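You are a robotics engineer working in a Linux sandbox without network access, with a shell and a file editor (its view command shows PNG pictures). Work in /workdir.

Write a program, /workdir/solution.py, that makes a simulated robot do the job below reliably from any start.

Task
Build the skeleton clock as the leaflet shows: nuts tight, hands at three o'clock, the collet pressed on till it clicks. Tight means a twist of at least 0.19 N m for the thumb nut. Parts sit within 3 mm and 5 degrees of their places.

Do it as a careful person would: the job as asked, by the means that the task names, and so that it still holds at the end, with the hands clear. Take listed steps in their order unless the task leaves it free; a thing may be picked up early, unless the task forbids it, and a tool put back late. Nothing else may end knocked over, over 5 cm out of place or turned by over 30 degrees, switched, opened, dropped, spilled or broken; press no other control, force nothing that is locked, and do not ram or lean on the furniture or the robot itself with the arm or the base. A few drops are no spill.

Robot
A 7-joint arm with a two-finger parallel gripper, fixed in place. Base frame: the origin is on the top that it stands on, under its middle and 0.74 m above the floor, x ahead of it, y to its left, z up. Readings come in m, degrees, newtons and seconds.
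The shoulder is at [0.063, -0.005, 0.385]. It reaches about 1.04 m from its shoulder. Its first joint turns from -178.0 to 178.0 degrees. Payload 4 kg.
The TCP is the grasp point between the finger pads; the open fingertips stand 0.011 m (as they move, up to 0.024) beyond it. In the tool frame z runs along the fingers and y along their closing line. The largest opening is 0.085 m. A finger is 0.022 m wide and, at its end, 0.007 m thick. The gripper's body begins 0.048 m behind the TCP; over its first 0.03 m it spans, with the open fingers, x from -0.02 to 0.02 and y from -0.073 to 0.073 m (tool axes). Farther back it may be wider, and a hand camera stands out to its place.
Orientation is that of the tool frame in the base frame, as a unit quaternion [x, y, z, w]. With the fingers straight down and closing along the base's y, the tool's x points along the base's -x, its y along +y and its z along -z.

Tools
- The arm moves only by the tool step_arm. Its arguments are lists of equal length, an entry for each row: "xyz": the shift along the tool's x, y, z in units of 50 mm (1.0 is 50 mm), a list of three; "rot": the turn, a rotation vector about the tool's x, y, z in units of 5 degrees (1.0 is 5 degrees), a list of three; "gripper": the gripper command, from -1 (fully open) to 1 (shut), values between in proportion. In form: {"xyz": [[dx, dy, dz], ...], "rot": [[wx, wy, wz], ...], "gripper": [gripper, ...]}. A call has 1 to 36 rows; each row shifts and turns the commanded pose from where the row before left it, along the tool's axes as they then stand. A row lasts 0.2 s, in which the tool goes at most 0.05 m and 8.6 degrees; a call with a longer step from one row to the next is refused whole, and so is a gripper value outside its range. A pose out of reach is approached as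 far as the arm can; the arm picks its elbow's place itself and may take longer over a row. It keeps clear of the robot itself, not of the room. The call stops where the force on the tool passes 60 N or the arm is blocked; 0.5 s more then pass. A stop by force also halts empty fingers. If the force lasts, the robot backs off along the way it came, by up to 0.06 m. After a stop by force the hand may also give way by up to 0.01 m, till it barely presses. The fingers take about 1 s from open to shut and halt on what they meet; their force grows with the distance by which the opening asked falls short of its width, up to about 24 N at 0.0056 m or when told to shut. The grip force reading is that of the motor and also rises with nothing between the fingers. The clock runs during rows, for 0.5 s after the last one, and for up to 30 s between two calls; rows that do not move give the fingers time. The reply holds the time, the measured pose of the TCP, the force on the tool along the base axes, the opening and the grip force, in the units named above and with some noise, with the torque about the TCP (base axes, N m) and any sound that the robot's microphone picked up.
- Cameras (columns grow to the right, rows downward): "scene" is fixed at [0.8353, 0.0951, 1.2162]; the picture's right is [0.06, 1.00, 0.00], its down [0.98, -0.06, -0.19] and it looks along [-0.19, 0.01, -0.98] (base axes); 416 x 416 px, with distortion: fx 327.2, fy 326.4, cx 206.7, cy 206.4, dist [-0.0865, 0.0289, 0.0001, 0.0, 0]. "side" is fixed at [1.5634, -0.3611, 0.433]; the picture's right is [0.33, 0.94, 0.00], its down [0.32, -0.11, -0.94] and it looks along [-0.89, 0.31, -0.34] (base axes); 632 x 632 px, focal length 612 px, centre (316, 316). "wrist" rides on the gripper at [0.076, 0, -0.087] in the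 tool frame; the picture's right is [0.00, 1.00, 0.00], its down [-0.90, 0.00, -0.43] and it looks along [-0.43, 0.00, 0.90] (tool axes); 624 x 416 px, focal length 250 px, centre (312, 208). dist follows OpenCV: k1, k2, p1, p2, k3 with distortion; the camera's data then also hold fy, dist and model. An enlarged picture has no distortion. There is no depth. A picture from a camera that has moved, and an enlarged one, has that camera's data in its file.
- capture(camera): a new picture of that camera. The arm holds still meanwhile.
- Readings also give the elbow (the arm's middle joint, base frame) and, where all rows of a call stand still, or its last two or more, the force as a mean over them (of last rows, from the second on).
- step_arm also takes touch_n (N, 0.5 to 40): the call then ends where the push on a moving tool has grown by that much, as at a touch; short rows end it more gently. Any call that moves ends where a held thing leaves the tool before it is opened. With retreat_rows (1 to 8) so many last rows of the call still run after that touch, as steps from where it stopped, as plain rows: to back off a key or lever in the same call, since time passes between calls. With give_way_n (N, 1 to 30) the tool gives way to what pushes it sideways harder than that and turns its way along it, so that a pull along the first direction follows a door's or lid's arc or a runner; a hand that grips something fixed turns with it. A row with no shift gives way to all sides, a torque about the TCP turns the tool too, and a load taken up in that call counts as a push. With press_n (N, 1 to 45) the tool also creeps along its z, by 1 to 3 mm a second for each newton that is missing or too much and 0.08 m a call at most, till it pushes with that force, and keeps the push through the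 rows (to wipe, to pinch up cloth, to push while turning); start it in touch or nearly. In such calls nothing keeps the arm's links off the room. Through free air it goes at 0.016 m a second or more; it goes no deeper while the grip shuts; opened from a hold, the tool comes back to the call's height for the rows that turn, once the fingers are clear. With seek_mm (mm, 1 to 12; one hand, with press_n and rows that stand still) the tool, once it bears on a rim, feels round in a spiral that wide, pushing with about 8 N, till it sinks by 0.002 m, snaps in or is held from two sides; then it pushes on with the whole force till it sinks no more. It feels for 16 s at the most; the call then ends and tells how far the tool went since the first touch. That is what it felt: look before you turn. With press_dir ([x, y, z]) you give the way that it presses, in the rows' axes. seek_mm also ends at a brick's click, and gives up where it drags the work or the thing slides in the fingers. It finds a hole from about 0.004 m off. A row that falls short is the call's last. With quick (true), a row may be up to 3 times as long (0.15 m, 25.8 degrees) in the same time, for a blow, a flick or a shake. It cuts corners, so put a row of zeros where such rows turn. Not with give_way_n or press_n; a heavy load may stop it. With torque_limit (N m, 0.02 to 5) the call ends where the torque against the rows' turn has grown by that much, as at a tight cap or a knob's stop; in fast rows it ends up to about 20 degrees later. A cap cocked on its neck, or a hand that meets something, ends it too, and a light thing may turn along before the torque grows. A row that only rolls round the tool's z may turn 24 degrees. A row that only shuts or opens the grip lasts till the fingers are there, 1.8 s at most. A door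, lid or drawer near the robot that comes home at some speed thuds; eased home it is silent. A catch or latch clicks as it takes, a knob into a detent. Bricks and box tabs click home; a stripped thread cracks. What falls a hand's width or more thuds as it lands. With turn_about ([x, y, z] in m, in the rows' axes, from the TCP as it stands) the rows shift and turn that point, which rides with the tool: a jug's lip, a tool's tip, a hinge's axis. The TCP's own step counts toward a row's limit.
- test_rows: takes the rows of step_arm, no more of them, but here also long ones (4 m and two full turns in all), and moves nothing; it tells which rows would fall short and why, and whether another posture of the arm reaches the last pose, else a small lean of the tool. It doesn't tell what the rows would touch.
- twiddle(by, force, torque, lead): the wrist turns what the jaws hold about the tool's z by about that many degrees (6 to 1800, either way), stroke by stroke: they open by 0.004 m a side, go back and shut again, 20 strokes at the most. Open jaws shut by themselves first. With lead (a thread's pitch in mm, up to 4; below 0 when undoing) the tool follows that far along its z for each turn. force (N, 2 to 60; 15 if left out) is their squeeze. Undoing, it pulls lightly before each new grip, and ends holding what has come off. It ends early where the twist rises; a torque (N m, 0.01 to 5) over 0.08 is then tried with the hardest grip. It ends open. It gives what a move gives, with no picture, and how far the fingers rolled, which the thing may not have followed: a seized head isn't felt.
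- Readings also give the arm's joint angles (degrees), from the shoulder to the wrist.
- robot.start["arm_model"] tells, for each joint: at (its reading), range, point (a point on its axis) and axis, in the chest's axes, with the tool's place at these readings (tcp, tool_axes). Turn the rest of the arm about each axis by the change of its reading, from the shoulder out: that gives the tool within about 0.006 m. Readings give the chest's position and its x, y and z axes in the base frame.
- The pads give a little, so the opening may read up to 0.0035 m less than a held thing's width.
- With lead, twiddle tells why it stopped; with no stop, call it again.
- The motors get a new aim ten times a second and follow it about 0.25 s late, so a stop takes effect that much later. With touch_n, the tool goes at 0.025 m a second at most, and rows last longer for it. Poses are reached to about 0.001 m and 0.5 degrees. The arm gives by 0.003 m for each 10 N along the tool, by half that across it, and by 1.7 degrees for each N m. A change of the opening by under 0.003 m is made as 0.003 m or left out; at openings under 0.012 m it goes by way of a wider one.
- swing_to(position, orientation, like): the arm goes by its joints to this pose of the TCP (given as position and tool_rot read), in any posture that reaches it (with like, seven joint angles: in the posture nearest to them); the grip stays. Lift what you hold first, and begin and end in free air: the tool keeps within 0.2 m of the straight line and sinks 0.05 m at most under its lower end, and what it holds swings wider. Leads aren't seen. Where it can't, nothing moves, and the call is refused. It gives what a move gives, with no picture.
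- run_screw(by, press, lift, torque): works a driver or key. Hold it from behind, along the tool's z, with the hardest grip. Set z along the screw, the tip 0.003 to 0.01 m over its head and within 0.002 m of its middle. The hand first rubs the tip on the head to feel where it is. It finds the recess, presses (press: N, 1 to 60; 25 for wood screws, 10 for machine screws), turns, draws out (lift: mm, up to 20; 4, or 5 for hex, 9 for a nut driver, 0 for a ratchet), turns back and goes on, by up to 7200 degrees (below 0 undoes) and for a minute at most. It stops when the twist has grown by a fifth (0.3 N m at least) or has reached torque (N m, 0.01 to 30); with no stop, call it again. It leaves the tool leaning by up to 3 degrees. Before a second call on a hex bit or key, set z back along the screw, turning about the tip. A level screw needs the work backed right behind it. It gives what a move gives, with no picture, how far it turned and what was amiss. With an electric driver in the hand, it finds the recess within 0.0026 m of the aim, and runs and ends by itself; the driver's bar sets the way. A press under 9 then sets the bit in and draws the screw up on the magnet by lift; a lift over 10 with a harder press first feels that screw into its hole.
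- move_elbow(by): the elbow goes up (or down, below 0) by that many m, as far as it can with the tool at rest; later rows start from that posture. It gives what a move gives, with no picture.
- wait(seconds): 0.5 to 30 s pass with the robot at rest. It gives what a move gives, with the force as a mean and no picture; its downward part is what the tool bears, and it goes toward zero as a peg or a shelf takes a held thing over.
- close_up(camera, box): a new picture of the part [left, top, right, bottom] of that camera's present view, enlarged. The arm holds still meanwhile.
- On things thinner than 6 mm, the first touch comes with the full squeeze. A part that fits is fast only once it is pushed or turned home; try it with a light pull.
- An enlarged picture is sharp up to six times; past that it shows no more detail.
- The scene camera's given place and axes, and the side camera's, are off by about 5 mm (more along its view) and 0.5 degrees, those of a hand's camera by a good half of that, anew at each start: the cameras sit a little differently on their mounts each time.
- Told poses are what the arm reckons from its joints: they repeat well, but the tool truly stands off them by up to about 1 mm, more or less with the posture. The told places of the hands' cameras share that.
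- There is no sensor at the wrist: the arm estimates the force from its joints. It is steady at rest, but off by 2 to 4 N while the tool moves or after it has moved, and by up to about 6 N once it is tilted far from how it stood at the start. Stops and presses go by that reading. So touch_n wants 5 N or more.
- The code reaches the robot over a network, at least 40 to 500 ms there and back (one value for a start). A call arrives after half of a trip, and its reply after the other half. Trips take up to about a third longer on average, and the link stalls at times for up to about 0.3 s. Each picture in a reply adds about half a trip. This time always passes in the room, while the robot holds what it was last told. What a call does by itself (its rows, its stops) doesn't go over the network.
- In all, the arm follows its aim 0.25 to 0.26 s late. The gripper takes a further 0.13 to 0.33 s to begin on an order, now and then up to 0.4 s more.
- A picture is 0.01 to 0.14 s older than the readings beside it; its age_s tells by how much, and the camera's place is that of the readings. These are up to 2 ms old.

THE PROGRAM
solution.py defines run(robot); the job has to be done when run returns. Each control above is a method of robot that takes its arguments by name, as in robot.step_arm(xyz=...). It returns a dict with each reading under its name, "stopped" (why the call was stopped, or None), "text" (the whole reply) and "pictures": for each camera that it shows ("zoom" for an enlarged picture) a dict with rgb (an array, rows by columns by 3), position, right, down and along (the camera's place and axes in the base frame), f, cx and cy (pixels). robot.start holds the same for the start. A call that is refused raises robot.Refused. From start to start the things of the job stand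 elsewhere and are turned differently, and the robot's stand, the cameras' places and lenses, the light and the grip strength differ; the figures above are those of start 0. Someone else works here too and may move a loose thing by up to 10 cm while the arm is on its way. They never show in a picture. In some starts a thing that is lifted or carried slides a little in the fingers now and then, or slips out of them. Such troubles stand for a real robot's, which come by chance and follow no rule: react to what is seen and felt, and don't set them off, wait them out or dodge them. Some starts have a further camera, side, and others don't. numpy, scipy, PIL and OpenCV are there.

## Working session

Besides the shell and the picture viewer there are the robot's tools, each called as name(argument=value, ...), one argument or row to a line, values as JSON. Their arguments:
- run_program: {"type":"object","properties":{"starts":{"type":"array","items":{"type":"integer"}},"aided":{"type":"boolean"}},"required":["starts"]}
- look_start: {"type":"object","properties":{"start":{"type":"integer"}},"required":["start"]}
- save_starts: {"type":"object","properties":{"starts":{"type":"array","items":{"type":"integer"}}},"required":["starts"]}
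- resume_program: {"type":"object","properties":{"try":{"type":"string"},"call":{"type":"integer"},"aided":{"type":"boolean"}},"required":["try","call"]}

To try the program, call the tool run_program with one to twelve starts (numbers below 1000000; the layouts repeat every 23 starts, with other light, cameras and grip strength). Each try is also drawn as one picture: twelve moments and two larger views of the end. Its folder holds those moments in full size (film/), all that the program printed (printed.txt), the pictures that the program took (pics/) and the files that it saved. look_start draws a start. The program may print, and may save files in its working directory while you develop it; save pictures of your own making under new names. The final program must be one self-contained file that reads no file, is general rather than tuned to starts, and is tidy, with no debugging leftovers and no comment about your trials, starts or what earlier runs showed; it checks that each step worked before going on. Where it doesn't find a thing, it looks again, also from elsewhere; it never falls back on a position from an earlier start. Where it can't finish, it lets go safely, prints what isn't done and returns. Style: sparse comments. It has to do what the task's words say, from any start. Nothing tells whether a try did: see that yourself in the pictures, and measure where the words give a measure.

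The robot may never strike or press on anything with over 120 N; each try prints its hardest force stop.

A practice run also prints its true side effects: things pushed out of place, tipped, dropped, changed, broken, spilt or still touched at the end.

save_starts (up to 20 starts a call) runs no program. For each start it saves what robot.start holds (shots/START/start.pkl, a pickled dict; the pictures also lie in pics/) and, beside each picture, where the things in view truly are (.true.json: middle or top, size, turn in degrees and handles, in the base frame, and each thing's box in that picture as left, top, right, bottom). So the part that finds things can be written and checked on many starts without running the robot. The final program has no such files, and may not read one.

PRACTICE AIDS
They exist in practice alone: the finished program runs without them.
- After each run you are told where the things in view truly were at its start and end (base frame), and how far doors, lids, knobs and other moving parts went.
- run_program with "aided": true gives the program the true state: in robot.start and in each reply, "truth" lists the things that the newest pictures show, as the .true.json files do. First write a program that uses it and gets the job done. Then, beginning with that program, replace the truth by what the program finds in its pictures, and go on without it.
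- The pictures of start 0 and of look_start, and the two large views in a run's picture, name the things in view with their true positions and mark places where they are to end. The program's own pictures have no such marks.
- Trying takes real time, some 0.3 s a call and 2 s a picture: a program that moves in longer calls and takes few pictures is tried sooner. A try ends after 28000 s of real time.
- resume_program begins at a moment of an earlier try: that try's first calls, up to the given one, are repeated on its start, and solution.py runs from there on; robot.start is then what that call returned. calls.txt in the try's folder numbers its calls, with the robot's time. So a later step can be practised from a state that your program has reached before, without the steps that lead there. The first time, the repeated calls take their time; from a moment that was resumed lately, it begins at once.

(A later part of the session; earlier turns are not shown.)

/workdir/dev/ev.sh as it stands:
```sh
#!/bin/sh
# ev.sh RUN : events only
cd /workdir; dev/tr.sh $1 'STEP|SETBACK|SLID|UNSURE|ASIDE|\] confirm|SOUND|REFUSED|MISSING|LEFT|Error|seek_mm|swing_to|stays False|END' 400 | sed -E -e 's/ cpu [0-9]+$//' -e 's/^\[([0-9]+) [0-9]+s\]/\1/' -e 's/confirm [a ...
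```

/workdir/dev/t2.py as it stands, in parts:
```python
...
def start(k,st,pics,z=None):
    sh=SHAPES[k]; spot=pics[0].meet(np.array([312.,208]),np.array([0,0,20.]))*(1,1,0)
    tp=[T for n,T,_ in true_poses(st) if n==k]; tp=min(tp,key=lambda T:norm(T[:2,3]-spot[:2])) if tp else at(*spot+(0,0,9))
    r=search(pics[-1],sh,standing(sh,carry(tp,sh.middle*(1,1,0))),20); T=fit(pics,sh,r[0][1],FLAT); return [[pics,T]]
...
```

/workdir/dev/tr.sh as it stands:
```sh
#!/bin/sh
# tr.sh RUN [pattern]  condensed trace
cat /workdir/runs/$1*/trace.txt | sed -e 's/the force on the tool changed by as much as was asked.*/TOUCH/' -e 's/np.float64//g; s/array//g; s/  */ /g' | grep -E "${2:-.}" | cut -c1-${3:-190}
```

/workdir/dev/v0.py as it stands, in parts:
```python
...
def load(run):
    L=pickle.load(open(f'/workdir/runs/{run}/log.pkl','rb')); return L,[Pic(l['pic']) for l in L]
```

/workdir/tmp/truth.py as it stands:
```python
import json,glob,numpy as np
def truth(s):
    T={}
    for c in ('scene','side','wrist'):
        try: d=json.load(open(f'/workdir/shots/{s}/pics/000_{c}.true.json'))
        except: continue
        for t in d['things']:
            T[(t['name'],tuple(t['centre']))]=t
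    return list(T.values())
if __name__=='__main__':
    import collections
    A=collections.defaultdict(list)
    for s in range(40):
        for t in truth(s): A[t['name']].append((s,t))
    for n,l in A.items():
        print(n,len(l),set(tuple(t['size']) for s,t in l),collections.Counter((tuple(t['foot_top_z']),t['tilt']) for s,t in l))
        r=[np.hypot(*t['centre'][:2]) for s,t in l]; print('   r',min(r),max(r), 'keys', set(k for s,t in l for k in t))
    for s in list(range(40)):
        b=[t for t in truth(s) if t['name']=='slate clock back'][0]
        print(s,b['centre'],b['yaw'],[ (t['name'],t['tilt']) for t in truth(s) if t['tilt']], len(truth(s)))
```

```bash
cd /workdir && cat dev/lib.py dev/see.py dev/t10.py; ls runs; sh dev/ev.sh 022_start17 | tail -70
```

```text
import glob as _g, pickle, sys, time, json
for _f in sorted(_g.glob('/workdir/src/[a-y]_*.py')): exec(compile(open(_f).read(),_f,'exec'))
sys.path[:0]=['/workdir/dev','/workdir/tmp']
from mont import mont
from truth import truth
np.set_printoptions(precision=2, suppress=True, linewidth=170)
KIND={'slate clock back':'slate','clock pillar':'pillar','spring barrel':'barrel','large copper gear':'copper gear','small brass gear':'brass gear','steel escape gear':'escape gear','pallet anchor':'anchor','pierced clock plate':'plate','clock bell':'bell','thumb nut':'nut','chapter ring':'ring','hour hand':'hour hand','minute hand':'minute hand'}
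OFF={'slate':(0,38),'plate':(0,5),'anchor':(0,-8),'hour hand':(0,15.5),'minute hand':(0,26.5)}
def true_poses(s):
    out=[]
    for t in truth(s):
        k=KIND.get(t['name'],t['name']); o=OFF.get(k,(0,0))
        out.append((k,at(t['centre'][0]*1000,t['centre'][1]*1000,t['foot_top_z'][0]*1000)@rz(t['yaw'])@at(-o[0],-o[1]),t['tilt']))
    return out
def draw(pic,items,zoom=1,around=None,half=None,gamma=0.7):
    rgb=pic.rgb; c=np.zeros(2)
    if around is not None:
        h=int(half*pic.f/pic.depth(around)); c=np.round(pic.project(around)).astype(int)-h; rgb=window(rgb,c,(2*h,2*h)); zoom=zoom/(2*h)
    im=cv2.resize(rgb,None,fx=zoom,fy=zoom,interpolation=cv2.INTER_CUBIC); im=(255*(im/255.)**gamma).astype(np.uint8)
    for sh,T in items:
        X,uv,n=pic.outline(sh,T)
        for p,q in zip((uv-c+.5)*zoom-.5,n):
            t=np.array([q[1],-q[0]])*1.0; cv2.line(im,tuple(((p-t)*16).astype(int)),tuple(((p+t)*16).astype(int)),(255,0,255),1,cv2.LINE_AA,4)
    return im
def oldlog(run):
    L=pickle.load(open(f'/workdir/runs/{run}/log.pkl','rb')); return L,[Picture.taken(l['pic']) for l in L]
def picfile(run,n):
    f=_g.glob(f'/workdir/runs/{run}*/pics/{n:03d}_zoom.png')[0]; return f
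def shot(run,n):
    f=picfile(run,n); j=json.load(open(f[:-3]+'json')); j['rgb']=np.ascontiguousarray(cv2.imread(f)[:,:,::-1]); return Picture.taken(j)
def mosaics(run):
    ns=sorted(int(f.split('/')[-1].split('_')[0]) for f in _g.glob(f'/workdir/runs/{run}*/pics/*_zoom.json'))
    ns=[n for n in ns if cv2.imread(picfile(run,n)).shape[1]==416] if len(ns)<40 else [n for n in ns[:12] if cv2.imread(picfile(run,n)).shape[1]==416]
    return stitched([shot(run,n) for n in ns[:9]])
def fits(run): return pickle.load(open(_g.glob(f'/workdir/runs/{run}*/fits.pkl')[0],'rb'))
def fitpics(run,e,src=None):
    out=[]
    for n,T,f,c,bl in e['pics']:
        try: p=shot(run,n)
        except IndexError: p=shot(src,n)
        p.T=T; p.blockers=[(SHAPES[b[0]] if isinstance(b,list) else finger_shape(abs(b)),W) for b,W in bl]; out.append(p)
    return out

def pic(run,n):
    return Picture(*pickle.load(open(_g.glob(f'/workdir/runs/{run}*/v{n}.pkl')[0],'rb')))
def fitpics(run,e):
    out=[]
    for n,T,f,c,bl in e['pics']:
        p=pic(run,n); p.T=T; p.blockers=[(SHAPES[b[0]] if isinstance(b,list) else finger_shape(abs(b)),W) for b,W in bl]; out.append(p)
    return out
def rect(p,T,half,k=12):
    g=(np.indices((2*half*k,)*2).transpose(2,1,0)+.5)/k-half; g[...,1]*=-1
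    uv=p.project(carry(T,np.dstack([g,0*g[...,0]]).reshape(-1,3))).reshape(*g.shape)
    return cv2.remap(p.rgb,np.float32(uv),None,cv2.INTER_CUBIC)
# see.py RUN fitindex[:pic][w] ...   overlays of logged fits (w = whole picture);  pN = plain picture N
exec(open('/workdir/dev/lib.py').read())
run=sys.argv[1]; ims=[]; labs=[]; L=None
for a in sys.argv[2:]:
    if a[0]=='p': ims.append(draw(pic(run,int(a[1:])),[],0.8)); labs.append(a); continue
    L=L or fits(run); whole=a.endswith('w'); a=a.rstrip('w'); i,_,k=a.partition(':'); e=L[int(i)]; sh=SHAPES[e['name']]; ps=fitpics(run,e)
    for p in ([ps[int(k)]] if k else ps):
        ims.append(draw(p,[(sh,e['T'])],0.8) if whole else draw(p,[(sh,e['T'])],333,carry(e['T'],sh.middle),sh.radius*1.25+3)); labs.append(f"{i} {e['who']} {e['name']}")
mont(ims,min(len(ims),1500//max(i.shape[1] for i in ims)),'/workdir/tmp/m.png',1,labs)
# plans for every part of every layout, from the true poses
exec(open('/workdir/dev/lib.py').read())
from types import SimpleNamespace as NS
for s in map(int,sys.argv[1:]):
    j=Job.__new__(Job); j.bumps,j.mirages=[],[]; j.grasp=None; j.arm=NS(T=from_polar(0,400,300),width=60,opening=60); j.arm.aim=j.arm.T
    j.arm.miss=lambda T:Arm.miss(j.arm,T); j.things=[]
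    for k,T,tilt in true_poses(s):
        if tilt>60: T=at(*carry(T,(0,0,0))[:2],T[2,3])@rz(yaw(T))@ry(tilt)@at(*-SHAPES[k].middle); T=at(z=-carry(T,bulk(k))[:,2].min())@T
        j.things.append(Thing(k,T,1.0))
    j.slate=j.named('slate')[0]; j.things.append(Thing('leaflet',j.slate.T@at(-35,267)))
    j.spots=np.array([(*from_polar(a,r,0)[:3,3],60) for a in range(-100,101,10) for r in (350,450,550)])
    j.travel=lambda T:j.room().route(j.arm.T,T,j.boxes()); j.look=lambda *a:None
    out=[]
    for st in STEPS:
        if not j.named(st.name): continue
        th=min(j.named(st.name),key=lambda t:flat(t.middle-carry(j.slate.T,st.seat[:3,3]))); t=time.time()
        try:
            j.view(th.middle,0); g=j.choose_grasp(th,st); p=polar(g.tool); q=polar(g.goal@inv(g.held))
            if g.aside or abs(p[4])>12 or abs(p[5])>0 or g.cost>14: out.append('%s r%.0f h%.0f t%.0f/%.0f>h%.0f t%.0f c%.0f%s %.0fs'%(st.name[:6],p[1],p[3],p[4],p[5],q[3],q[4],g.cost,' ASIDE'*g.aside,time.time()-t)) if g.aside or g.cost>9 else 0
        except Setback as e: out.append('!! %s r%.0f %s'%(st.name,flat(th.middle-SHOULDER),e))
        th.T,th.fitted,th.doubt=j.slate.T@st.seat,True,0.3
    print(s,'; '.join(out),flush=True)
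003_start10
004_start10
005_start10
006_start0
007_start10
008_start1
008_start11
008_start13
008_start14
009_start1
009_start13
009_start14
010_start17
011_start17
012_start17
013_start17
014_start17
015_start17
016_start17
017_start17
018_start17
019_start17
019_start2
019_start4
020_start17
021_start17
022_start17
224 anchor;226 plate ok; 247 bell;263 gauged bell [-1.6 -0.3 8.9] [ 0.3 -3. 0.1] 0.68 SLID  ok; 270 nut ok; 293 nut;309 gauged nut [-0.3 0.1 1.1] [ 0. -9.7 0. ] 0.89 SLID ;311 gauged nut [-0.2 -0.1 -0.5] [-0.4 6.6 -0.1] 0.92 SLID ;318 SETBACK no rest for the nut here;318 nut held;326 SETBACK no rest for the nut here;326 nut held;334 SETBACK no rest for the nut here;334 LEFT ['nut', 'nut', 'nut', 'ring', 'hour hand', 'minute hand', 'collet'];343 SETBACK no rest for the nut here;347 REFUSED swing_to it found no way there; nothing moved;355 SETBACK no rest for the nut here;362 SETBACK no rest for the nut here;369 SETBACK no rest for the nut here;369 END;
```

View /workdir/start0/pics/000_side.png

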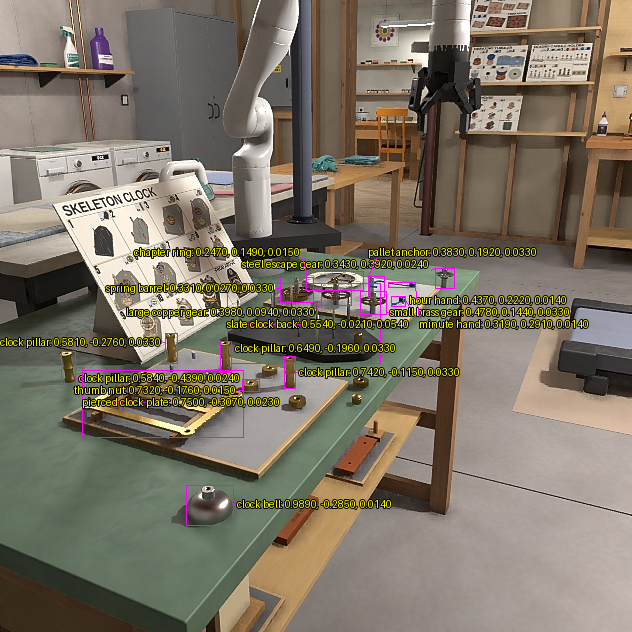

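```bash
cd /workdir && dev/tr.sh 022_start17 . 210 | awk -F'[][ ]' '$2>=255 && $2<=326'
```

```text
[255 469s] step_arm 3 [ 810.2 -145.4 67.4] F [-0.5 -1.9 0.4] w 21.3 [-10 78 4 30 -5 62 2] 
[256 471s] step_arm 3 [ 810.6 -144.6 68.4] F [-0.2 -1.9 0.4] w 21.3 [-10 78 4 30 -5 62 2] 
[257 472s] step_arm 3 [ 810.5 -144.6 68.3] F [-0.2 -1.9 0.4] w 21.3 [-10 78 4 30 -5 62 2] 
[258 473s] step_arm 4 {'touch_n': 9} [ 812.5 -145.7 54.1] F [ 0.2 -1.4 0.5] w 21.3 [-10 80 4 28 -5 62 2] 
[259 475s] step_arm 3 [ 812.6 -145.7 54.3] F [ 0.2 -1.3 0.4] w 21.3 [-10 80 4 28 -5 62 2] 
[260 476s] step_arm 1 [ 812.5 -145.7 54.3] F [ 0.1 -1.4 0.4] w 13.7 [-10 80 4 28 -5 62 2] 
[261 477s] step_arm 3 [ 812.7 -145.7 76.2] F [ 1.4 -0.1 -0.4] w 13.7 [-10 78 4 29 -5 63 2] 
[262 482s] step_arm 18 [418.7 -30.2 176. ] F [-0.5 0. 0.2] w 13.7 [ -1 25 4 131 -3 15 -3] 
[263 482s] look p263 f 250
[263 482s] slate_stays True 0.86 0.87
[263 482s] fit gauge bell #36 [424. -30.9 130.7] yaw 0.6 lean 0.4 moved [ 0.5 0.4 -0. ] 0.8 score 0.62
[263 482s] fit gauge bell #37 [422. -30.7 121.3] yaw 0.5 lean 3.4 moved [ 3.5 -0.3 0. ] 8.8 score 0.67
[263 482s] fit gauge bell #38 [422.2 -30.7 121.7] yaw 0.5 lean 3.2 moved [2.1 0. 0.7] 5.1 score 0.68
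[263 482s] fit gauge bell #39 [420.5 -31.2 116.2] yaw 0.7 lean 8.9 moved [ 2. -0.7 -1.1] 3.4 score 0.65
[263 482s] gauged bell [-1.6 -0.3 8.9] [ 0.3 -3. 0.1] 0.68 SLID 
[264 485s] step_arm 8 [417.3 -30.5 129.3] F [ 0.2 0.3 -0.5] w 13.7 [ 0 33 4 136 -2 -1 -4] 
[265 485s] look p265 f 523
[265 485s] fit gauge bell #40 [423.2 -31.4 75.3] yaw 0.3 lean 0.4 moved [-0.2 0.4 0.1] 0.7 score 0.68
[265 485s] fit gauge bell #41 [420.7 -31.7 77.8] yaw 0.6 lean 4.9 moved [ 0.7 -0.5 0.4] 3.1 score 0.68
[265 485s] fit gauge bell #42 [420.4 -31.5 75.2] yaw 0.5 lean 6.2 moved [ 0.4 -0.3 -0.2] 1.8 score 0.71
[265 485s] fit gauge bell #43 [423.7 -31.8 78.9] yaw 0.5 lean 0.4 moved [ 1.9 -0.3 1.7] 4.4 score 0.63
[265 485s] gauged bell [ 0. -0.2 -0.2] [ 0.4 -0.6 0.2] 0.68 
[266 487s] step_arm 3 [416.7 -30.5 124.9] F [ 0.4 -0.7 -0.9] w 13.7 [ 1 34 5 137 -3 -4 -5] 
[267 490s] step_arm 12 {'touch_n': 8} [416.9 -30.6 88.7] F [ 1.3 -0.9 1.5] w 13.7 [ 0 41 4 137 -3 -12 -5] 
[267 490s] release at [ -0.4 139.8 35.2]
[268 491s] step_arm 1 [417. -30.6 87.9] F [ 1. -0.5 0.5] w 20.9 [ 0 41 4 137 -3 -12 -5] 
[269 493s] step_arm 5 [411.2 -29.2 111.7] F [ 1. -0.7 -0.2] w 20.9 [ 1 36 4 138 -3 -8 -5] 
[270 493s] look p270 f 724
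[270 493s] fit confirm bell #44 [424.2 -32.4 36.2] yaw 0.5 lean 0.4 moved [ 0.5 -0.3 1.4] 0.3 score 0.90
[270 493s] fit confirm bell #45 [423.9 -32.2 35.4] yaw 0.4 lean 0.4 moved [ 0.7 -0.2 -0.1] 0.4 score 0.92
[270 493s] fit confirm bell #46 [423.4 -32. 34.9] yaw 0.4 lean 0.2 moved [ 0.2 -0. -3.7] 0.2 score 0.89
[270 493s] fit confirm bell #47 [422.6 -31.9 36.6] yaw 0.3 lean 0.3 moved [-0.6 0.1 -4.9] 0.4 score 0.81
[270 493s] confirm bell OK [-0.6 -0.3 -0.1] yaw -135.1 lean 0.4
[270 493s] STEP nut cpu 10
[271 496s] step_arm 11 [613.8 23.2 119.7] F [0. 0. 0.7] w 60.0 [ 4 51 3 83 -3 46 -6] 
[272 496s] look p272 f 551
[272 496s] fit upright_near pillar #48 [635.6 -49. 9. ] yaw 0.0 lean 0.0 moved [ 0.4 -2. 0. ] 0.0 score 0.30
[272 496s] fit upright_near nut #49 [620.6 -63.5 9. ] yaw -0.0 lean 0.0 moved [-0.1 -0.2 -0. ] 0.0 score 0.96
[272 496s] fit upright_near collet #50 [617.7 -58.8 9. ] yaw 0.0 lean 0.0 moved [-0.7 0.2 0. ] 0.0 score 0.36
[272 496s] identified 0s nut [620.6 -63.5 9. ] lean 0 0.96 1
[272 496s] grasp 1.0s cost 8.5 [ -6.5 564.2 35.8 -0. 0. -0. ] -> [ -4.8 441.1 94.5 -1.2 0.1 -0. ] hold at [-0. 0. -4.5] 
[273 501s] step_arm 9 [619.9 -62.8 70.1] F [-0.4 -0.9 1.5] w 45.2 [-5 57 2 81 -3 42 2] 
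[274 501s] look p274 f 1063
[274 501s] fit triangulate nut #51 [621.2 -63. 9.3] yaw 0.0 lean 1.8 moved [-0.1 -0. -0.2] 1.8 score 0.94 0.98
[274 501s] fit triangulate nut #52 [621. -63.2 9.4] yaw 0.0 lean 0.0 moved [-0.3 -0.1 0.1] 0.0 score 0.95 0.97
[274 501s] grasp 1.0s cost 7.9 [ -6.4 564.5 36.2 -0. 0. -0. ] -> [ -4.8 441.1 94.5 -1.2 0.1 -0. ] hold at [ 0. 0. -4.5] 
[275 504s] step_arm 3 [619.8 -62.6 51.3] F [ 0.1 -0.2 1.1] w 31.9 [-5 59 2 81 -3 40 2] 
[276 506s] step_arm 5 {'touch_n': 9} [620.5 -62.7 35.8] F [ 0.4 -0.2 0.9] w 31.9 [-5 61 2 81 -3 39 2] 
[277 507s] step_arm 3 [619.5 -62.6 36.1] F [ 0.5 -0.5 0.8] w 31.9 [-5 61 2 81 -3 39 2] 
[278 509s] step_arm 1 [619.4 -62.7 36.1] F [ 0.4 -0.9 1. ] w 24.7 [-5 61 2 81 -3 39 2] 
[279 510s] step_arm 3 [620.1 -62.4 58.1] F [ 0.4 -1.3 -0.8] w 24.7 [-5 58 2 81 -3 41 2] 
[280 513s] step_arm 11 [497.9 -37.7 156.7] F [ 1.3 -0.5 -0.4] w 24.7 [ -4 37 2 107 -2 36 1] 
[281 513s] look p281 f 250
[281 513s] slate_stays True 0.76 0.78
[281 513s] fit gauge nut #53 [499.6 -37.8 129.8] yaw 0.5 lean 1.6 moved [ 0.1 0.6 -0.3] 1.7 score 0.96
[281 513s] fit gauge nut #54 [499.7 -37.9 129.7] yaw 0.5 lean 2.6 moved [-0.8 0.6 -0.5] 5.3 score 0.96
[281 513s] fit gauge nut #55 [499.5 -37.8 129.5] yaw 0.5 lean 2.1 moved [-0.5 0.6 -0.6] 1.8 score 0.97
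[281 513s] fit gauge nut #56 [499.2 -37.8 129.3] yaw 0.5 lean 1.3 moved [ 0.1 0.5 -0.9] 5.4 score 0.96
[281 513s] gauged nut [-0.2 -0.6 0.3] [-0. 1.7 0. ] 0.96 
[282 516s] step_arm 8 [498. -37.3 111.4] F [-0.1 -0.9 -1. ] w 24.7 [ -4 43 2 106 -2 32 1] 
[283 516s] look p283 f 727
[283 516s] fit gauge nut #57 [498.9 -37.1 84.5] yaw 0.5 lean 1.0 moved [-0.2 0.1 0.1] 1.3 score 0.88
[283 516s] fit gauge nut #58 [499. -37.1 84.6] yaw 0.5 lean 0.5 moved [-0.6 0.1 0.2] 4.8 score 0.88
[283 516s] fit gauge nut #59 [498.8 -37.1 84.4] yaw 0.5 lean 1.7 moved [-0.3 0. 0. ] 2.0 score 0.88
[283 516s] fit gauge nut #60 [499.1 -37.1 84.7] yaw 0.5 lean 0.2 moved [-0.9 0.1 0.2] 7.8 score 0.88
[283 516s] gauged nut [-0. -0. -0.1] [-0. -1.3 0. ] 0.88 
[284 518s] step_arm 3 [498.3 -37.4 108.9] F [ 0.4 -0.6 -0.8] w 24.7 [ -4 43 2 107 -2 30 1] 
[285 519s] step_arm 5 {'touch_n': 8} [498.7 -37.3 100.9] F [-0.8 0. 3.1] w 24.7 [ -4 44 2 107 -3 29 2] 
[286 584s] twiddle 0 {'by': 1800, 'force': 15, 'torque': 0.25, 'lead': 1.0} [498.3 -37.3 99.1] F [-0.2 -1.1 0.5] w 37.6 [ 26 54 50 110 -59 46 -159] {'fingers rolled': 930.0, 'strokes': 6}
[287 586s] move_elbow 0 {'by': 0.2} [498.6 -37.2 99.4] F [-1. -0.7 0.2] w 37.6 [ 16 48 33 110 -44 36 -171] {'out of reach, approached as far as the arm can': 'row 1'}
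[288 646s] twiddle 0 {'by': 1800, 'force': 15, 'torque': 0.25, 'lead': 1.0} [498.5 -37.1 97.6] F [ 0. -0.1 -0.3] w 37.6 [ 26 53 47 110 -58 44 -161] {'fingers rolled': 720.0, 'strokes': 5}
[289 647s] move_elbow 0 {'by': 0.2} [498.6 -37.2 97.7] F [-0.1 -0.4 -0.3] w 37.6 [ 15 47 29 110 -40 33 -175] {'out of reach, approached as far as the arm can': 'row 1'}
[290 702s] twiddle 0 {'by': 1800, 'force': 15, 'torque': 0.25, 'lead': 1.0} [498.2 -37.1 96.8] F [-0.3 -1.4 -0.1] w 36.9 [ 15 47 29 110 -39 33 -113] the twist at the wrist rose to the torque asked for {'fingers
[291 716s] twiddle 0 {'by': 45, 'force': 15, 'torque': 0.32, 'lead': 1.0} [498.7 -37. 96.7] F [-0.1 -0.2 -0.6] w 37.6 [ 18 48 34 110 -46 35 -129] the twist at the wrist rose to the torque asked for {'fingers ro
[291 716s] release at [-59.1 90.7 70.1]
[292 718s] step_arm 5 [497.5 -36.7 131.2] F [ 0.2 -1.1 -1. ] w 37.6 [ 21 44 38 110 -42 40 -132] 
[293 718s] look p293 f 1002
[293 718s] fit confirm nut #61 [499.5 -37.9 67.9] yaw -168.0 lean 0.6 moved [-0.3 0.5 -2. ] 0.1 score 0.70
[293 718s] fit confirm nut #62 [499.4 -37.7 67.9] yaw -168.0 lean 0.1 moved [-0.1 -0.7 0.2] 0.1 score 0.71
[293 718s] fit confirm nut #63 [499.4 -37.7 68. ] yaw -168.0 lean 0.1 moved [-0.2 -0.7 -2.7] 0.1 score 0.70
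[293 718s] fit confirm nut #64 [499.6 -37.4 76.5] yaw -168.0 lean 0.2 moved [-0. -0.4 2.9] 0.1 score 0.40
[293 718s] confirm nut OK [-0.4 0.6 0.2] yaw 56.6 lean 0.1
[293 718s] STEP nut cpu 14
[294 720s] move_elbow 0 {'by': 0.2} [498.4 -36.7 131. ] F [ 0.2 -0.4 -0.7] w 37.6 [ 1 40 9 109 -10 31 -161] {'out of reach, approached as far as the arm can': 'row 1'}
[295 726s] step_arm 25 [ 554.1 -170.5 119.3] F [-0.3 -0.2 -0.3] w 60.4 [-34 52 -24 90 27 45 -44] 
[296 726s] look p296 f 551
[296 726s] fit upright_near pillar #65 [ 623. -137.4 9. ] yaw -0.0 lean 0.0 moved [-0.2 0.6 -0. ] 0.0 score 0.46
[296 726s] fit upright_near nut #66 [ 622.8 -117.9 9. ] yaw 0.0 lean 0.0 moved [0.1 0. 0. ] 0.0 score 0.81
[296 726s] fit upright_near collet #67 [ 624.3 -122.2 9. ] yaw -0.0 lean 0.0 moved [ 1. -0.7 -0. ] 0.0 score 0.28
[296 726s] identified 0s nut [ 622.8 -117.9 9. ] lean 0 0.81 1
[296 726s] grasp 1.1s cost 8.0 [-11.8 575. 35.8 -15. 0. -0. ] -> [ 7.1 359.7 94.3 -3.5 0.1 -0.1] hold at [-0. -0. -4.5] 
[297 731s] step_arm 9 [ 621.7 -117.4 69.8] F [ 0.3 -0.5 -0.5] w 45.6 [-25 62 -26 78 32 48 -37] 
[298 731s] look p298 f 1063
[298 731s] fit triangulate nut #68 [ 623. -117.7 8.8] yaw 0.0 lean 1.0 moved [ 0.2 0.2 -0.2] 1.0 score 0.81 1.00
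[298 731s] fit triangulate nut #69 [ 622.8 -117.7 8.7] yaw 0.0 lean 0.0 moved [-0.2 -0.1 -0. ] 0.0 score 0.81 1.00
[298 731s] grasp 1.1s cost 8.2 [-11.8 575. 35.6 -15. 0. -0. ] -> [ 7.1 359.7 94.3 -3.5 0.1 -0.1] hold at [ 0. 0. -4.5] 
[299 734s] step_arm 3 [ 622. -116.7 51.1] F [ 0.3 -0.1 0.8] w 31.5 [-25 63 -25 77 32 46 -38] 
[300 735s] step_arm 3 [ 622. -116.7 51.2] F [0.3 0. 0.9] w 31.5 [-25 63 -25 77 32 46 -38] 
[301 736s] step_arm 3 [ 621.9 -117.7 50.2] F [ 0.1 -0.1 0.6] w 31.5 [-25 64 -25 77 32 46 -37] 
[302 737s] step_arm 3 [ 622.1 -117.7 51.2] F [0.3 0.3 0.9] w 31.5 [-25 63 -25 77 32 46 -37] 
[303 739s] step_arm 5 {'touch_n': 9} [ 621.8 -117.2 35.7] F [ 0.7 -0.8 0. ] w 31.5 [-25 65 -25 77 32 45 -37] 
[304 741s] step_arm 1 [ 621.9 -117.2 35.9] F [ 0.6 -0.9 0.4] w 24.3 [-25 65 -25 77 32 45 -37] 
[305 742s] step_arm 3 [ 622.2 -117.8 57.6] F [ 0.9 -0.2 -1.3] w 24.3 [-25 63 -26 77 31 47 -36] 
[306 746s] step_arm 15 [416.4 45.2 156.6] F [-0.2 -1.3 -0.3] w 24.3 [-18 36 -35 121 38 34 -41] 
[307 746s] look p307 f 250
[307 746s] slate_stays True 0.88 0.92
[307 746s] fit gauge nut #70 [417.1 45.8 129.2] yaw 30.2 lean 1.6 moved [-0.3 0.6 -0.4] 1.5 score 0.82
[307 746s] fit gauge nut #71 [417.3 45.7 128.8] yaw 30.2 lean 5.2 moved [-1.6 0.4 -1. ] 6.9 score 0.85
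[307 746s] fit gauge nut #72 [416.8 45.7 128.5] yaw 30.2 lean 2.8 moved [-1.6 0.4 -1.1] 5.3 score 0.85
[307 746s] fit gauge nut #73 [416.7 45.7 128.4] yaw 30.2 lean 1.9 moved [-1.3 0.4 -1.1] 2.2 score 0.84
[307 746s] gauged nut [-0.5 -0.6 0.4] [-0. 1.5 0. ] 0.82 
[308 749s] step_arm 8 [416.9 44.7 112.3] F [ 0.6 -1.9 0.8] w 24.3 [-14 42 -30 121 43 29 -45] 
[309 749s] look p309 f 744
[309 749s] fit gauge nut #74 [417. 44.7 84.5] yaw 30.2 lean 0.0 moved [-0.1 0. -0.1] 0.5 score 0.84
[309 749s] fit gauge nut #75 [415.5 44.5 83.6] yaw 30.2 lean 9.6 moved [-0.1 -0.1 0.9] 2.3 score 0.89
[309 749s] fit gauge nut #76 [415.8 44.5 83.6] yaw 30.2 lean 5.6 moved [-0.2 -0.1 0.9] 2.3 score 0.85
[309 749s] fit gauge nut #77 [416.1 44.6 83.7] yaw 30.2 lean 2.5 moved [-0.4 -0.1 1.1] 1.4 score 0.84
[309 749s] gauged nut [-0.3 0.1 1.1] [ 0. -9.7 0. ] 0.89 SLID 
[310 754s] step_arm 20 [ 556. -363.4 64.9] F [ 0.1 -0.9 -1.1] w 24.3 [-49 62 -24 79 34 38 -24] 
[311 754s] look p311 f 532
[311 754s] fit gauge nut #78 [ 560. -365.2 37.1] yaw -9.3 lean 7.0 moved [ 0.4 -0.2 0.5] 6.6 score 0.92
[311 754s] fit gauge nut #79 [ 560.2 -365.3 37.2] yaw -9.3 lean 7.9 moved [ 0.2 -0.1 0.6] 3.5 score 0.93
[311 754s] fit gauge nut #80 [ 558.2 -363.7 37.3] yaw -9.3 lean 18.8 moved [-0.2 0.4 0.6] 7.2 score 0.80
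[311 754s] fit gauge nut #81 [ 560.2 -365.4 37.3] yaw -9.3 lean 8.2 moved [-0.1 0.2 0.7] 0.4 score 0.93
[311 754s] gauged nut [-0.2 -0.1 -0.5] [-0.4 6.6 -0.1] 0.92 SLID 
[312 756s] step_arm 3 [ 557.9 -365. 53.3] F [ 0.6 -0.6 -0.5] w 24.3 [-48 66 -24 68 29 50 -18] 
[313 757s] step_arm 3 [ 558.3 -365.7 53.6] F [0.1 0.3 0.1] w 24.3 [-48 66 -24 68 29 50 -17] 
[314 759s] step_arm 3 [ 558.3 -365.7 53.6] F [0.1 0.2 0. ] w 24.3 [-48 66 -24 68 29 50 -18] 
[315 761s] step_arm 16 {'touch_n': 8} [ 557.6 -365.6 26.6] F [-0.6 -0.8 1.2] w 24.3 [-47 69 -23 68 29 48 -18] stopped in row 10: TOUCH
[316 762s] step_arm 10 {'touch_n': 8} [ 557.8 -365.7 26.5] F [-0.5 -1. 1.1] w 24.3 [-47 69 -23 68 29 48 -17] stopped in row 3: TOUCH
[317 764s] step_arm 10 {'touch_n': 8} [ 557.9 -365.7 26.5] F [-0.5 -1.2 0.9] w 24.3 [-47 69 -23 67 29 48 -17] stopped in row 3: TOUCH
[318 765s] step_arm 10 {'touch_n': 8} [ 557.9 -365.6 26.5] F [-0.9 -0.9 1.3] w 24.3 [-47 69 -23 67 29 48 -17] stopped in row 3: TOUCH
[318 765s] SETBACK no rest for the nut here
[318 765s] STEP nut held cpu 18
[319 767s] step_arm 7 [ 531.2 -397.8 63. ] F [ 1.1 0.2 -0.3] w 24.3 [-51 65 -23 68 26 50 -16] 
[320 767s] look p320 f 532
[320 767s] fit gauge nut #82 [ 532.6 -397.5 34.8] yaw -13.5 lean 0.1 moved [ 0. -0.1 -0. ] 0.4 score 0.90
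[320 767s] fit gauge nut #83 [ 531.3 -396.3 35.3] yaw -13.3 lean 21.6 moved [-0.1 0.1 2.3] 9.6 score 0.79
[320 767s] fit gauge nut #84 [ 531.3 -396.5 34. ] yaw -13.4 lean 11.6 moved [-0.5 0.3 1.1] 3.7 score 0.84
[320 767s] fit gauge nut #85 [ 531.4 -396.4 35.6] yaw -13.3 lean 21.3 moved [0. 0. 0.6] 9.4 score 0.79
[320 767s] gauged nut [ 0. -0. 0.] [-0.3 0.3 -0. ] 0.90 
[321 769s] step_arm 3 [ 531.1 -397.8 53.1] F [ 1.1 0.9 -0.3] w 24.3 [-51 66 -23 68 26 50 -16] 
[322 770s] step_arm 3 [ 532. -398.3 52.8] F [ 0.5 0.3 -0.5] w 24.3 [-51 66 -23 68 26 50 -16] 
[323 773s] step_arm 16 {'touch_n': 8} [ 531.9 -397.9 26.5] F [ 0.6 1. -0.1] w 24.3 [-51 68 -22 68 27 47 -16] stopped in row 10: TOUCH
[324 774s] step_arm 10 {'touch_n': 8} [ 532.1 -398.1 26.5] F [ 0.7 0.7 -0.6] w 24.3 [-51 68 -22 68 26 47 -16] stopped in row 3: TOUCH
[325 776s] step_arm 10 {'touch_n': 8} [ 532. -398. 26.5] F [ 0.2 0.8 -0.3] w 24.3 [-50 68 -21 68 26 47 -16] stopped in row 3: TOUCH
[326 777s] step_arm 10 {'touch_n': 8} [ 532.1 -398.1 26.5] F [ 0.1 0.6 -0.6] w 24.3 [-50 68 -21 68 26 47 -16] stopped in row 3: TOUCH
[326 777s] SETBACK no rest for the nut here
[326 777s] STEP nut held cpu 19
```

```bash
cd /workdir && python3 dev/see.py 022_start17 36 38 40 74 75 78 79 82
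```

```text
(no output)
```

View /workdir/tmp/m.png

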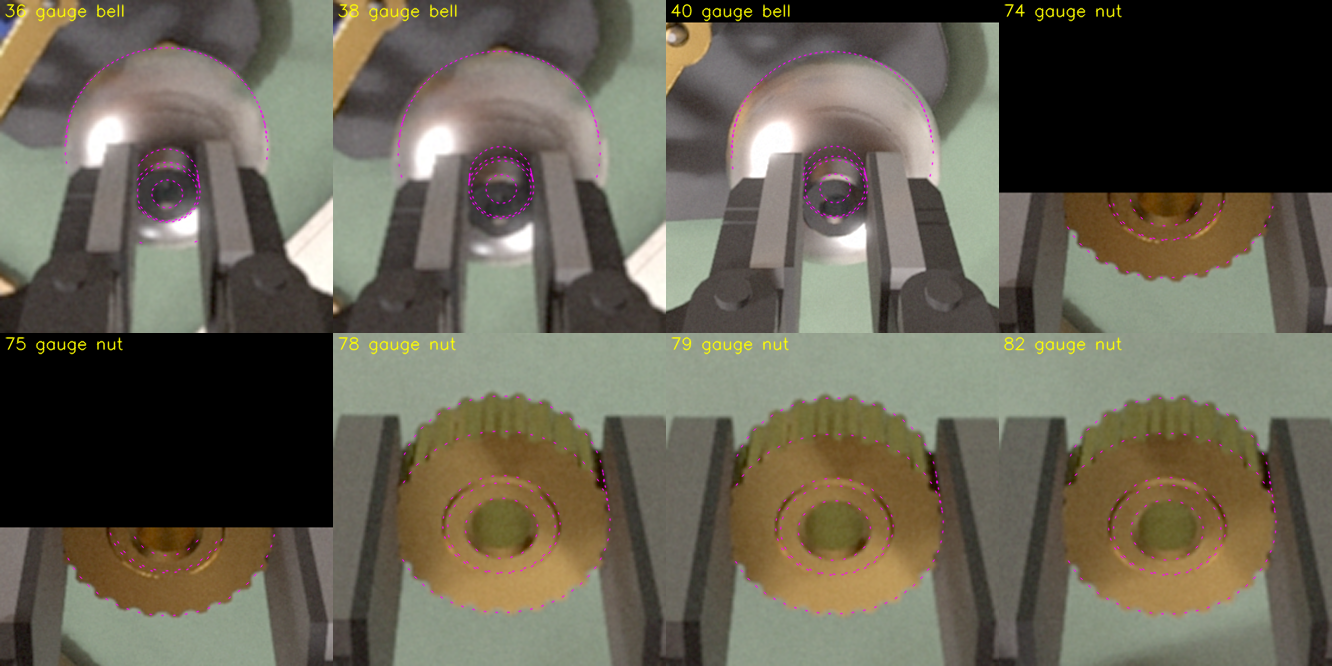

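```bash
cd /workdir && for r in runs/019_* runs/008_* runs/009_* runs/021* runs/022*; do echo $r $(ls -l --time-style=+%T -tr $r/pics 2>/dev/null| sed -n '2p;$p' | awk '{print $6}') $(tail -1 $r/calls.txt | cut -c1-40) $(ls -l --time-style=+%T $r/*.txt | awk '{print $6}'); done; nproc; free -g; ps aux --sort=-%cpu | head -5
```

```text
runs/019_start17 00:00:00 00:00:00 07:26:34 07:26:34
runs/019_start2 00:00:00 00:00:00 07:26:31 07:26:31
runs/019_start4 00:00:00 00:00:00 07:26:31 07:26:31
runs/008_start1 00:00:00 00:00:00 9 18.4 s capture 00:00:00 04:51:59
runs/008_start11 00:00:00 00:00:00 9 20.0 s capture 00:00:00 04:52:03
runs/008_start13 00:00:00 00:00:00 9 19.4 s capture 00:00:00 04:52:00
runs/008_start14 00:00:00 00:00:00 9 18.7 s capture 00:00:00 04:52:01
runs/009_start1 00:00:00 00:00:00 20 24.1 s capture 00:00:00 04:54:08
runs/009_start13 00:00:00 00:00:00 20 28.1 s capture 00:00:00 04:54:09
runs/009_start14 00:00:00 00:00:00 20 25.0 s capture 00:00:00 04:54:06
runs/021_start17 00:00:00 00:00:00 305 558.7 s step_arm 00:00:00 07:52:40 07:52:40
runs/022_start17 00:00:00 00:00:00 368 856.7 s step_arm 00:00:00 07:55:44 08:18:28
2
               total        used        free      shared  buff/cache   available
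Mem:               3           0           3           0           0           3
Swap:              0           0           0
USER       PID %CPU %MEM    VSZ   RSS TTY      STAT START   TIME COMMAND
root      4669  0.3  0.0      0     0 ?        I    08:04   0:03 [kdamond.0]
root         1  0.2  0.3  65632 13196 ?        S<Ll 04:14   0:41 /process_api --firecracker-init --addr 0.0.0.0:2024 --max-ws-buffer-size 32768 --block-local-connections --log-vsock-port 5002 --control-vsock-port 5001 --listen-vsock-port 2024 --tcp-readiness-only --auth-required
tail: cannot open 'runs/019_start2/calls.txt' for reading: No such file or directory
tail: cannot open 'runs/019_start4/calls.txt' for reading: No such file or directory
```

```bash
cd /workdir && dev/tr.sh 022_start17 'step_arm|swing|elbow' 200 | awk -F'[][ ]' '$2>=326 && $2<=352' | grep -v TOUCH; grep -n "swing_to" runs/*/trace.txt | cut -c1-330 | head; python3 - <<'E'
import pickle
s=pickle.load(open('/workdir/shots/17/start.pkl','rb'))
print(s['arm_model'])
E
```

```text
[327 779s] step_arm 7 [ 492.6 -410.7 62.8] F [-0.2 -0.6 -0.4] w 24.3 [-54 63 -21 73 24 47 -16] 
[329 781s] step_arm 3 [ 491.8 -410.5 53.3] F [-0.3 -0.2 -0.3] w 24.3 [-54 63 -20 74 25 45 -16] 
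[330 782s] step_arm 3 [ 492.3 -410.4 53.2] F [-0.4 -0.2 -0.6] w 24.3 [-54 63 -20 75 25 44 -16] 
[335 794s] step_arm 23 [ 414.8 -479.6 62.5] F [ 0.3 -0.6 0. ] w 24.3 [-69 66 -31 72 34 52 40] 
[337 796s] step_arm 3 [ 413.3 -479.8 52.2] F [-0.1 0.1 -0.3] w 24.3 [-70 66 -31 72 34 50 40] 
[338 798s] step_arm 3 [ 413.4 -479.8 52.4] F [-0.2 0.1 -0.4] w 24.3 [-70 66 -31 72 34 50 40] 
[339 799s] step_arm 3 [ 414.8 -479.6 53. ] F [-0.6 -0.4 -0.6] w 24.3 [-70 66 -31 72 34 50 40] 
[344 813s] step_arm 36 [299.2 310.9 264.1] F [ 0.7 -0.8 -1.1] w 24.3 [ 13 30 -53 110 28 51 -10] 
[345 819s] step_arm 21 [ 36. 307.3 63.2] F [ 0.1 -0.8 -0.5] w 24.3 [103 44 13 136 74 -10 -73] 
[346 822s] step_arm 8 [ 33.8 306.7 399.4] F [ 0.3 -0.1 -1.2] w 24.3 [ 14 6 -85 107 6 69 -5] 
[347 822s] REFUSED swing_to it found no way there; nothing moved
[348 823s] move_elbow 0 {'by': 0.2} [ 34.7 307.5 399.5] F [ 0.2 0.2 -0.9] w 24.3 [ 14 6 -84 107 6 69 -5] {'out of reach, approached as far as the arm can': 'row 1'}
[349 827s] step_arm 14 [ 31.4 305.2 62.8] F [ 0. -0.4 0.3] w 24.3 [102 44 10 136 71 -9 -70] 
[351 829s] step_arm 3 [ 31.5 305.4 52.5] F [-0.1 -0.4 0.5] w 24.3 [104 47 13 136 71 -11 -71] 
runs/022_start17/trace.txt:264:[347 822s] REFUSED swing_to it found no way there; nothing moved
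{'at': [59.82, 18.74, -2.65, 92.17, 0.95, 69.0, 117.22], 'range': [[-175.0, 175.0], [-126.0, 126.0], [-175.0, 175.0], [2.0, 145.0], [-175.0, 175.0], [-117.0, 117.0], [-175.0, 175.0]], 'point': [[0.06, 0.0, -0.1283], [0.0646, -0.0027, 0.0], [0.1041, 0.0525, 0.1993], [0.1325, 0.1139, 0.3986], [0.2163, 0.2898, 0.3244], [0.2616, 0.3778, 0.2866], [0.2617, 0.3781, 0.1191]], 'axis': [[0.0, 0.0, 1.0], [-0.8644, 0.5028, 0.0], [-0.1615, -0.2778, -0.947], [-0.8855, 0.4644, 0.0148], [-0.4293, -0.8298, 0.3565], [-0.8883, 0.4592, -0.0007], [-0.0015, -0.0013, 1.0]], 'slides': [False, False, False, False, False, False, False], 'tcp': [0.2619, 0.3783, -0.0229], 'tool_axes': [[-1.0, 0.002, -0.0015], [0.002, 1.0, 0.0013], [0.0015, 0.0013, -1.0]]}
```

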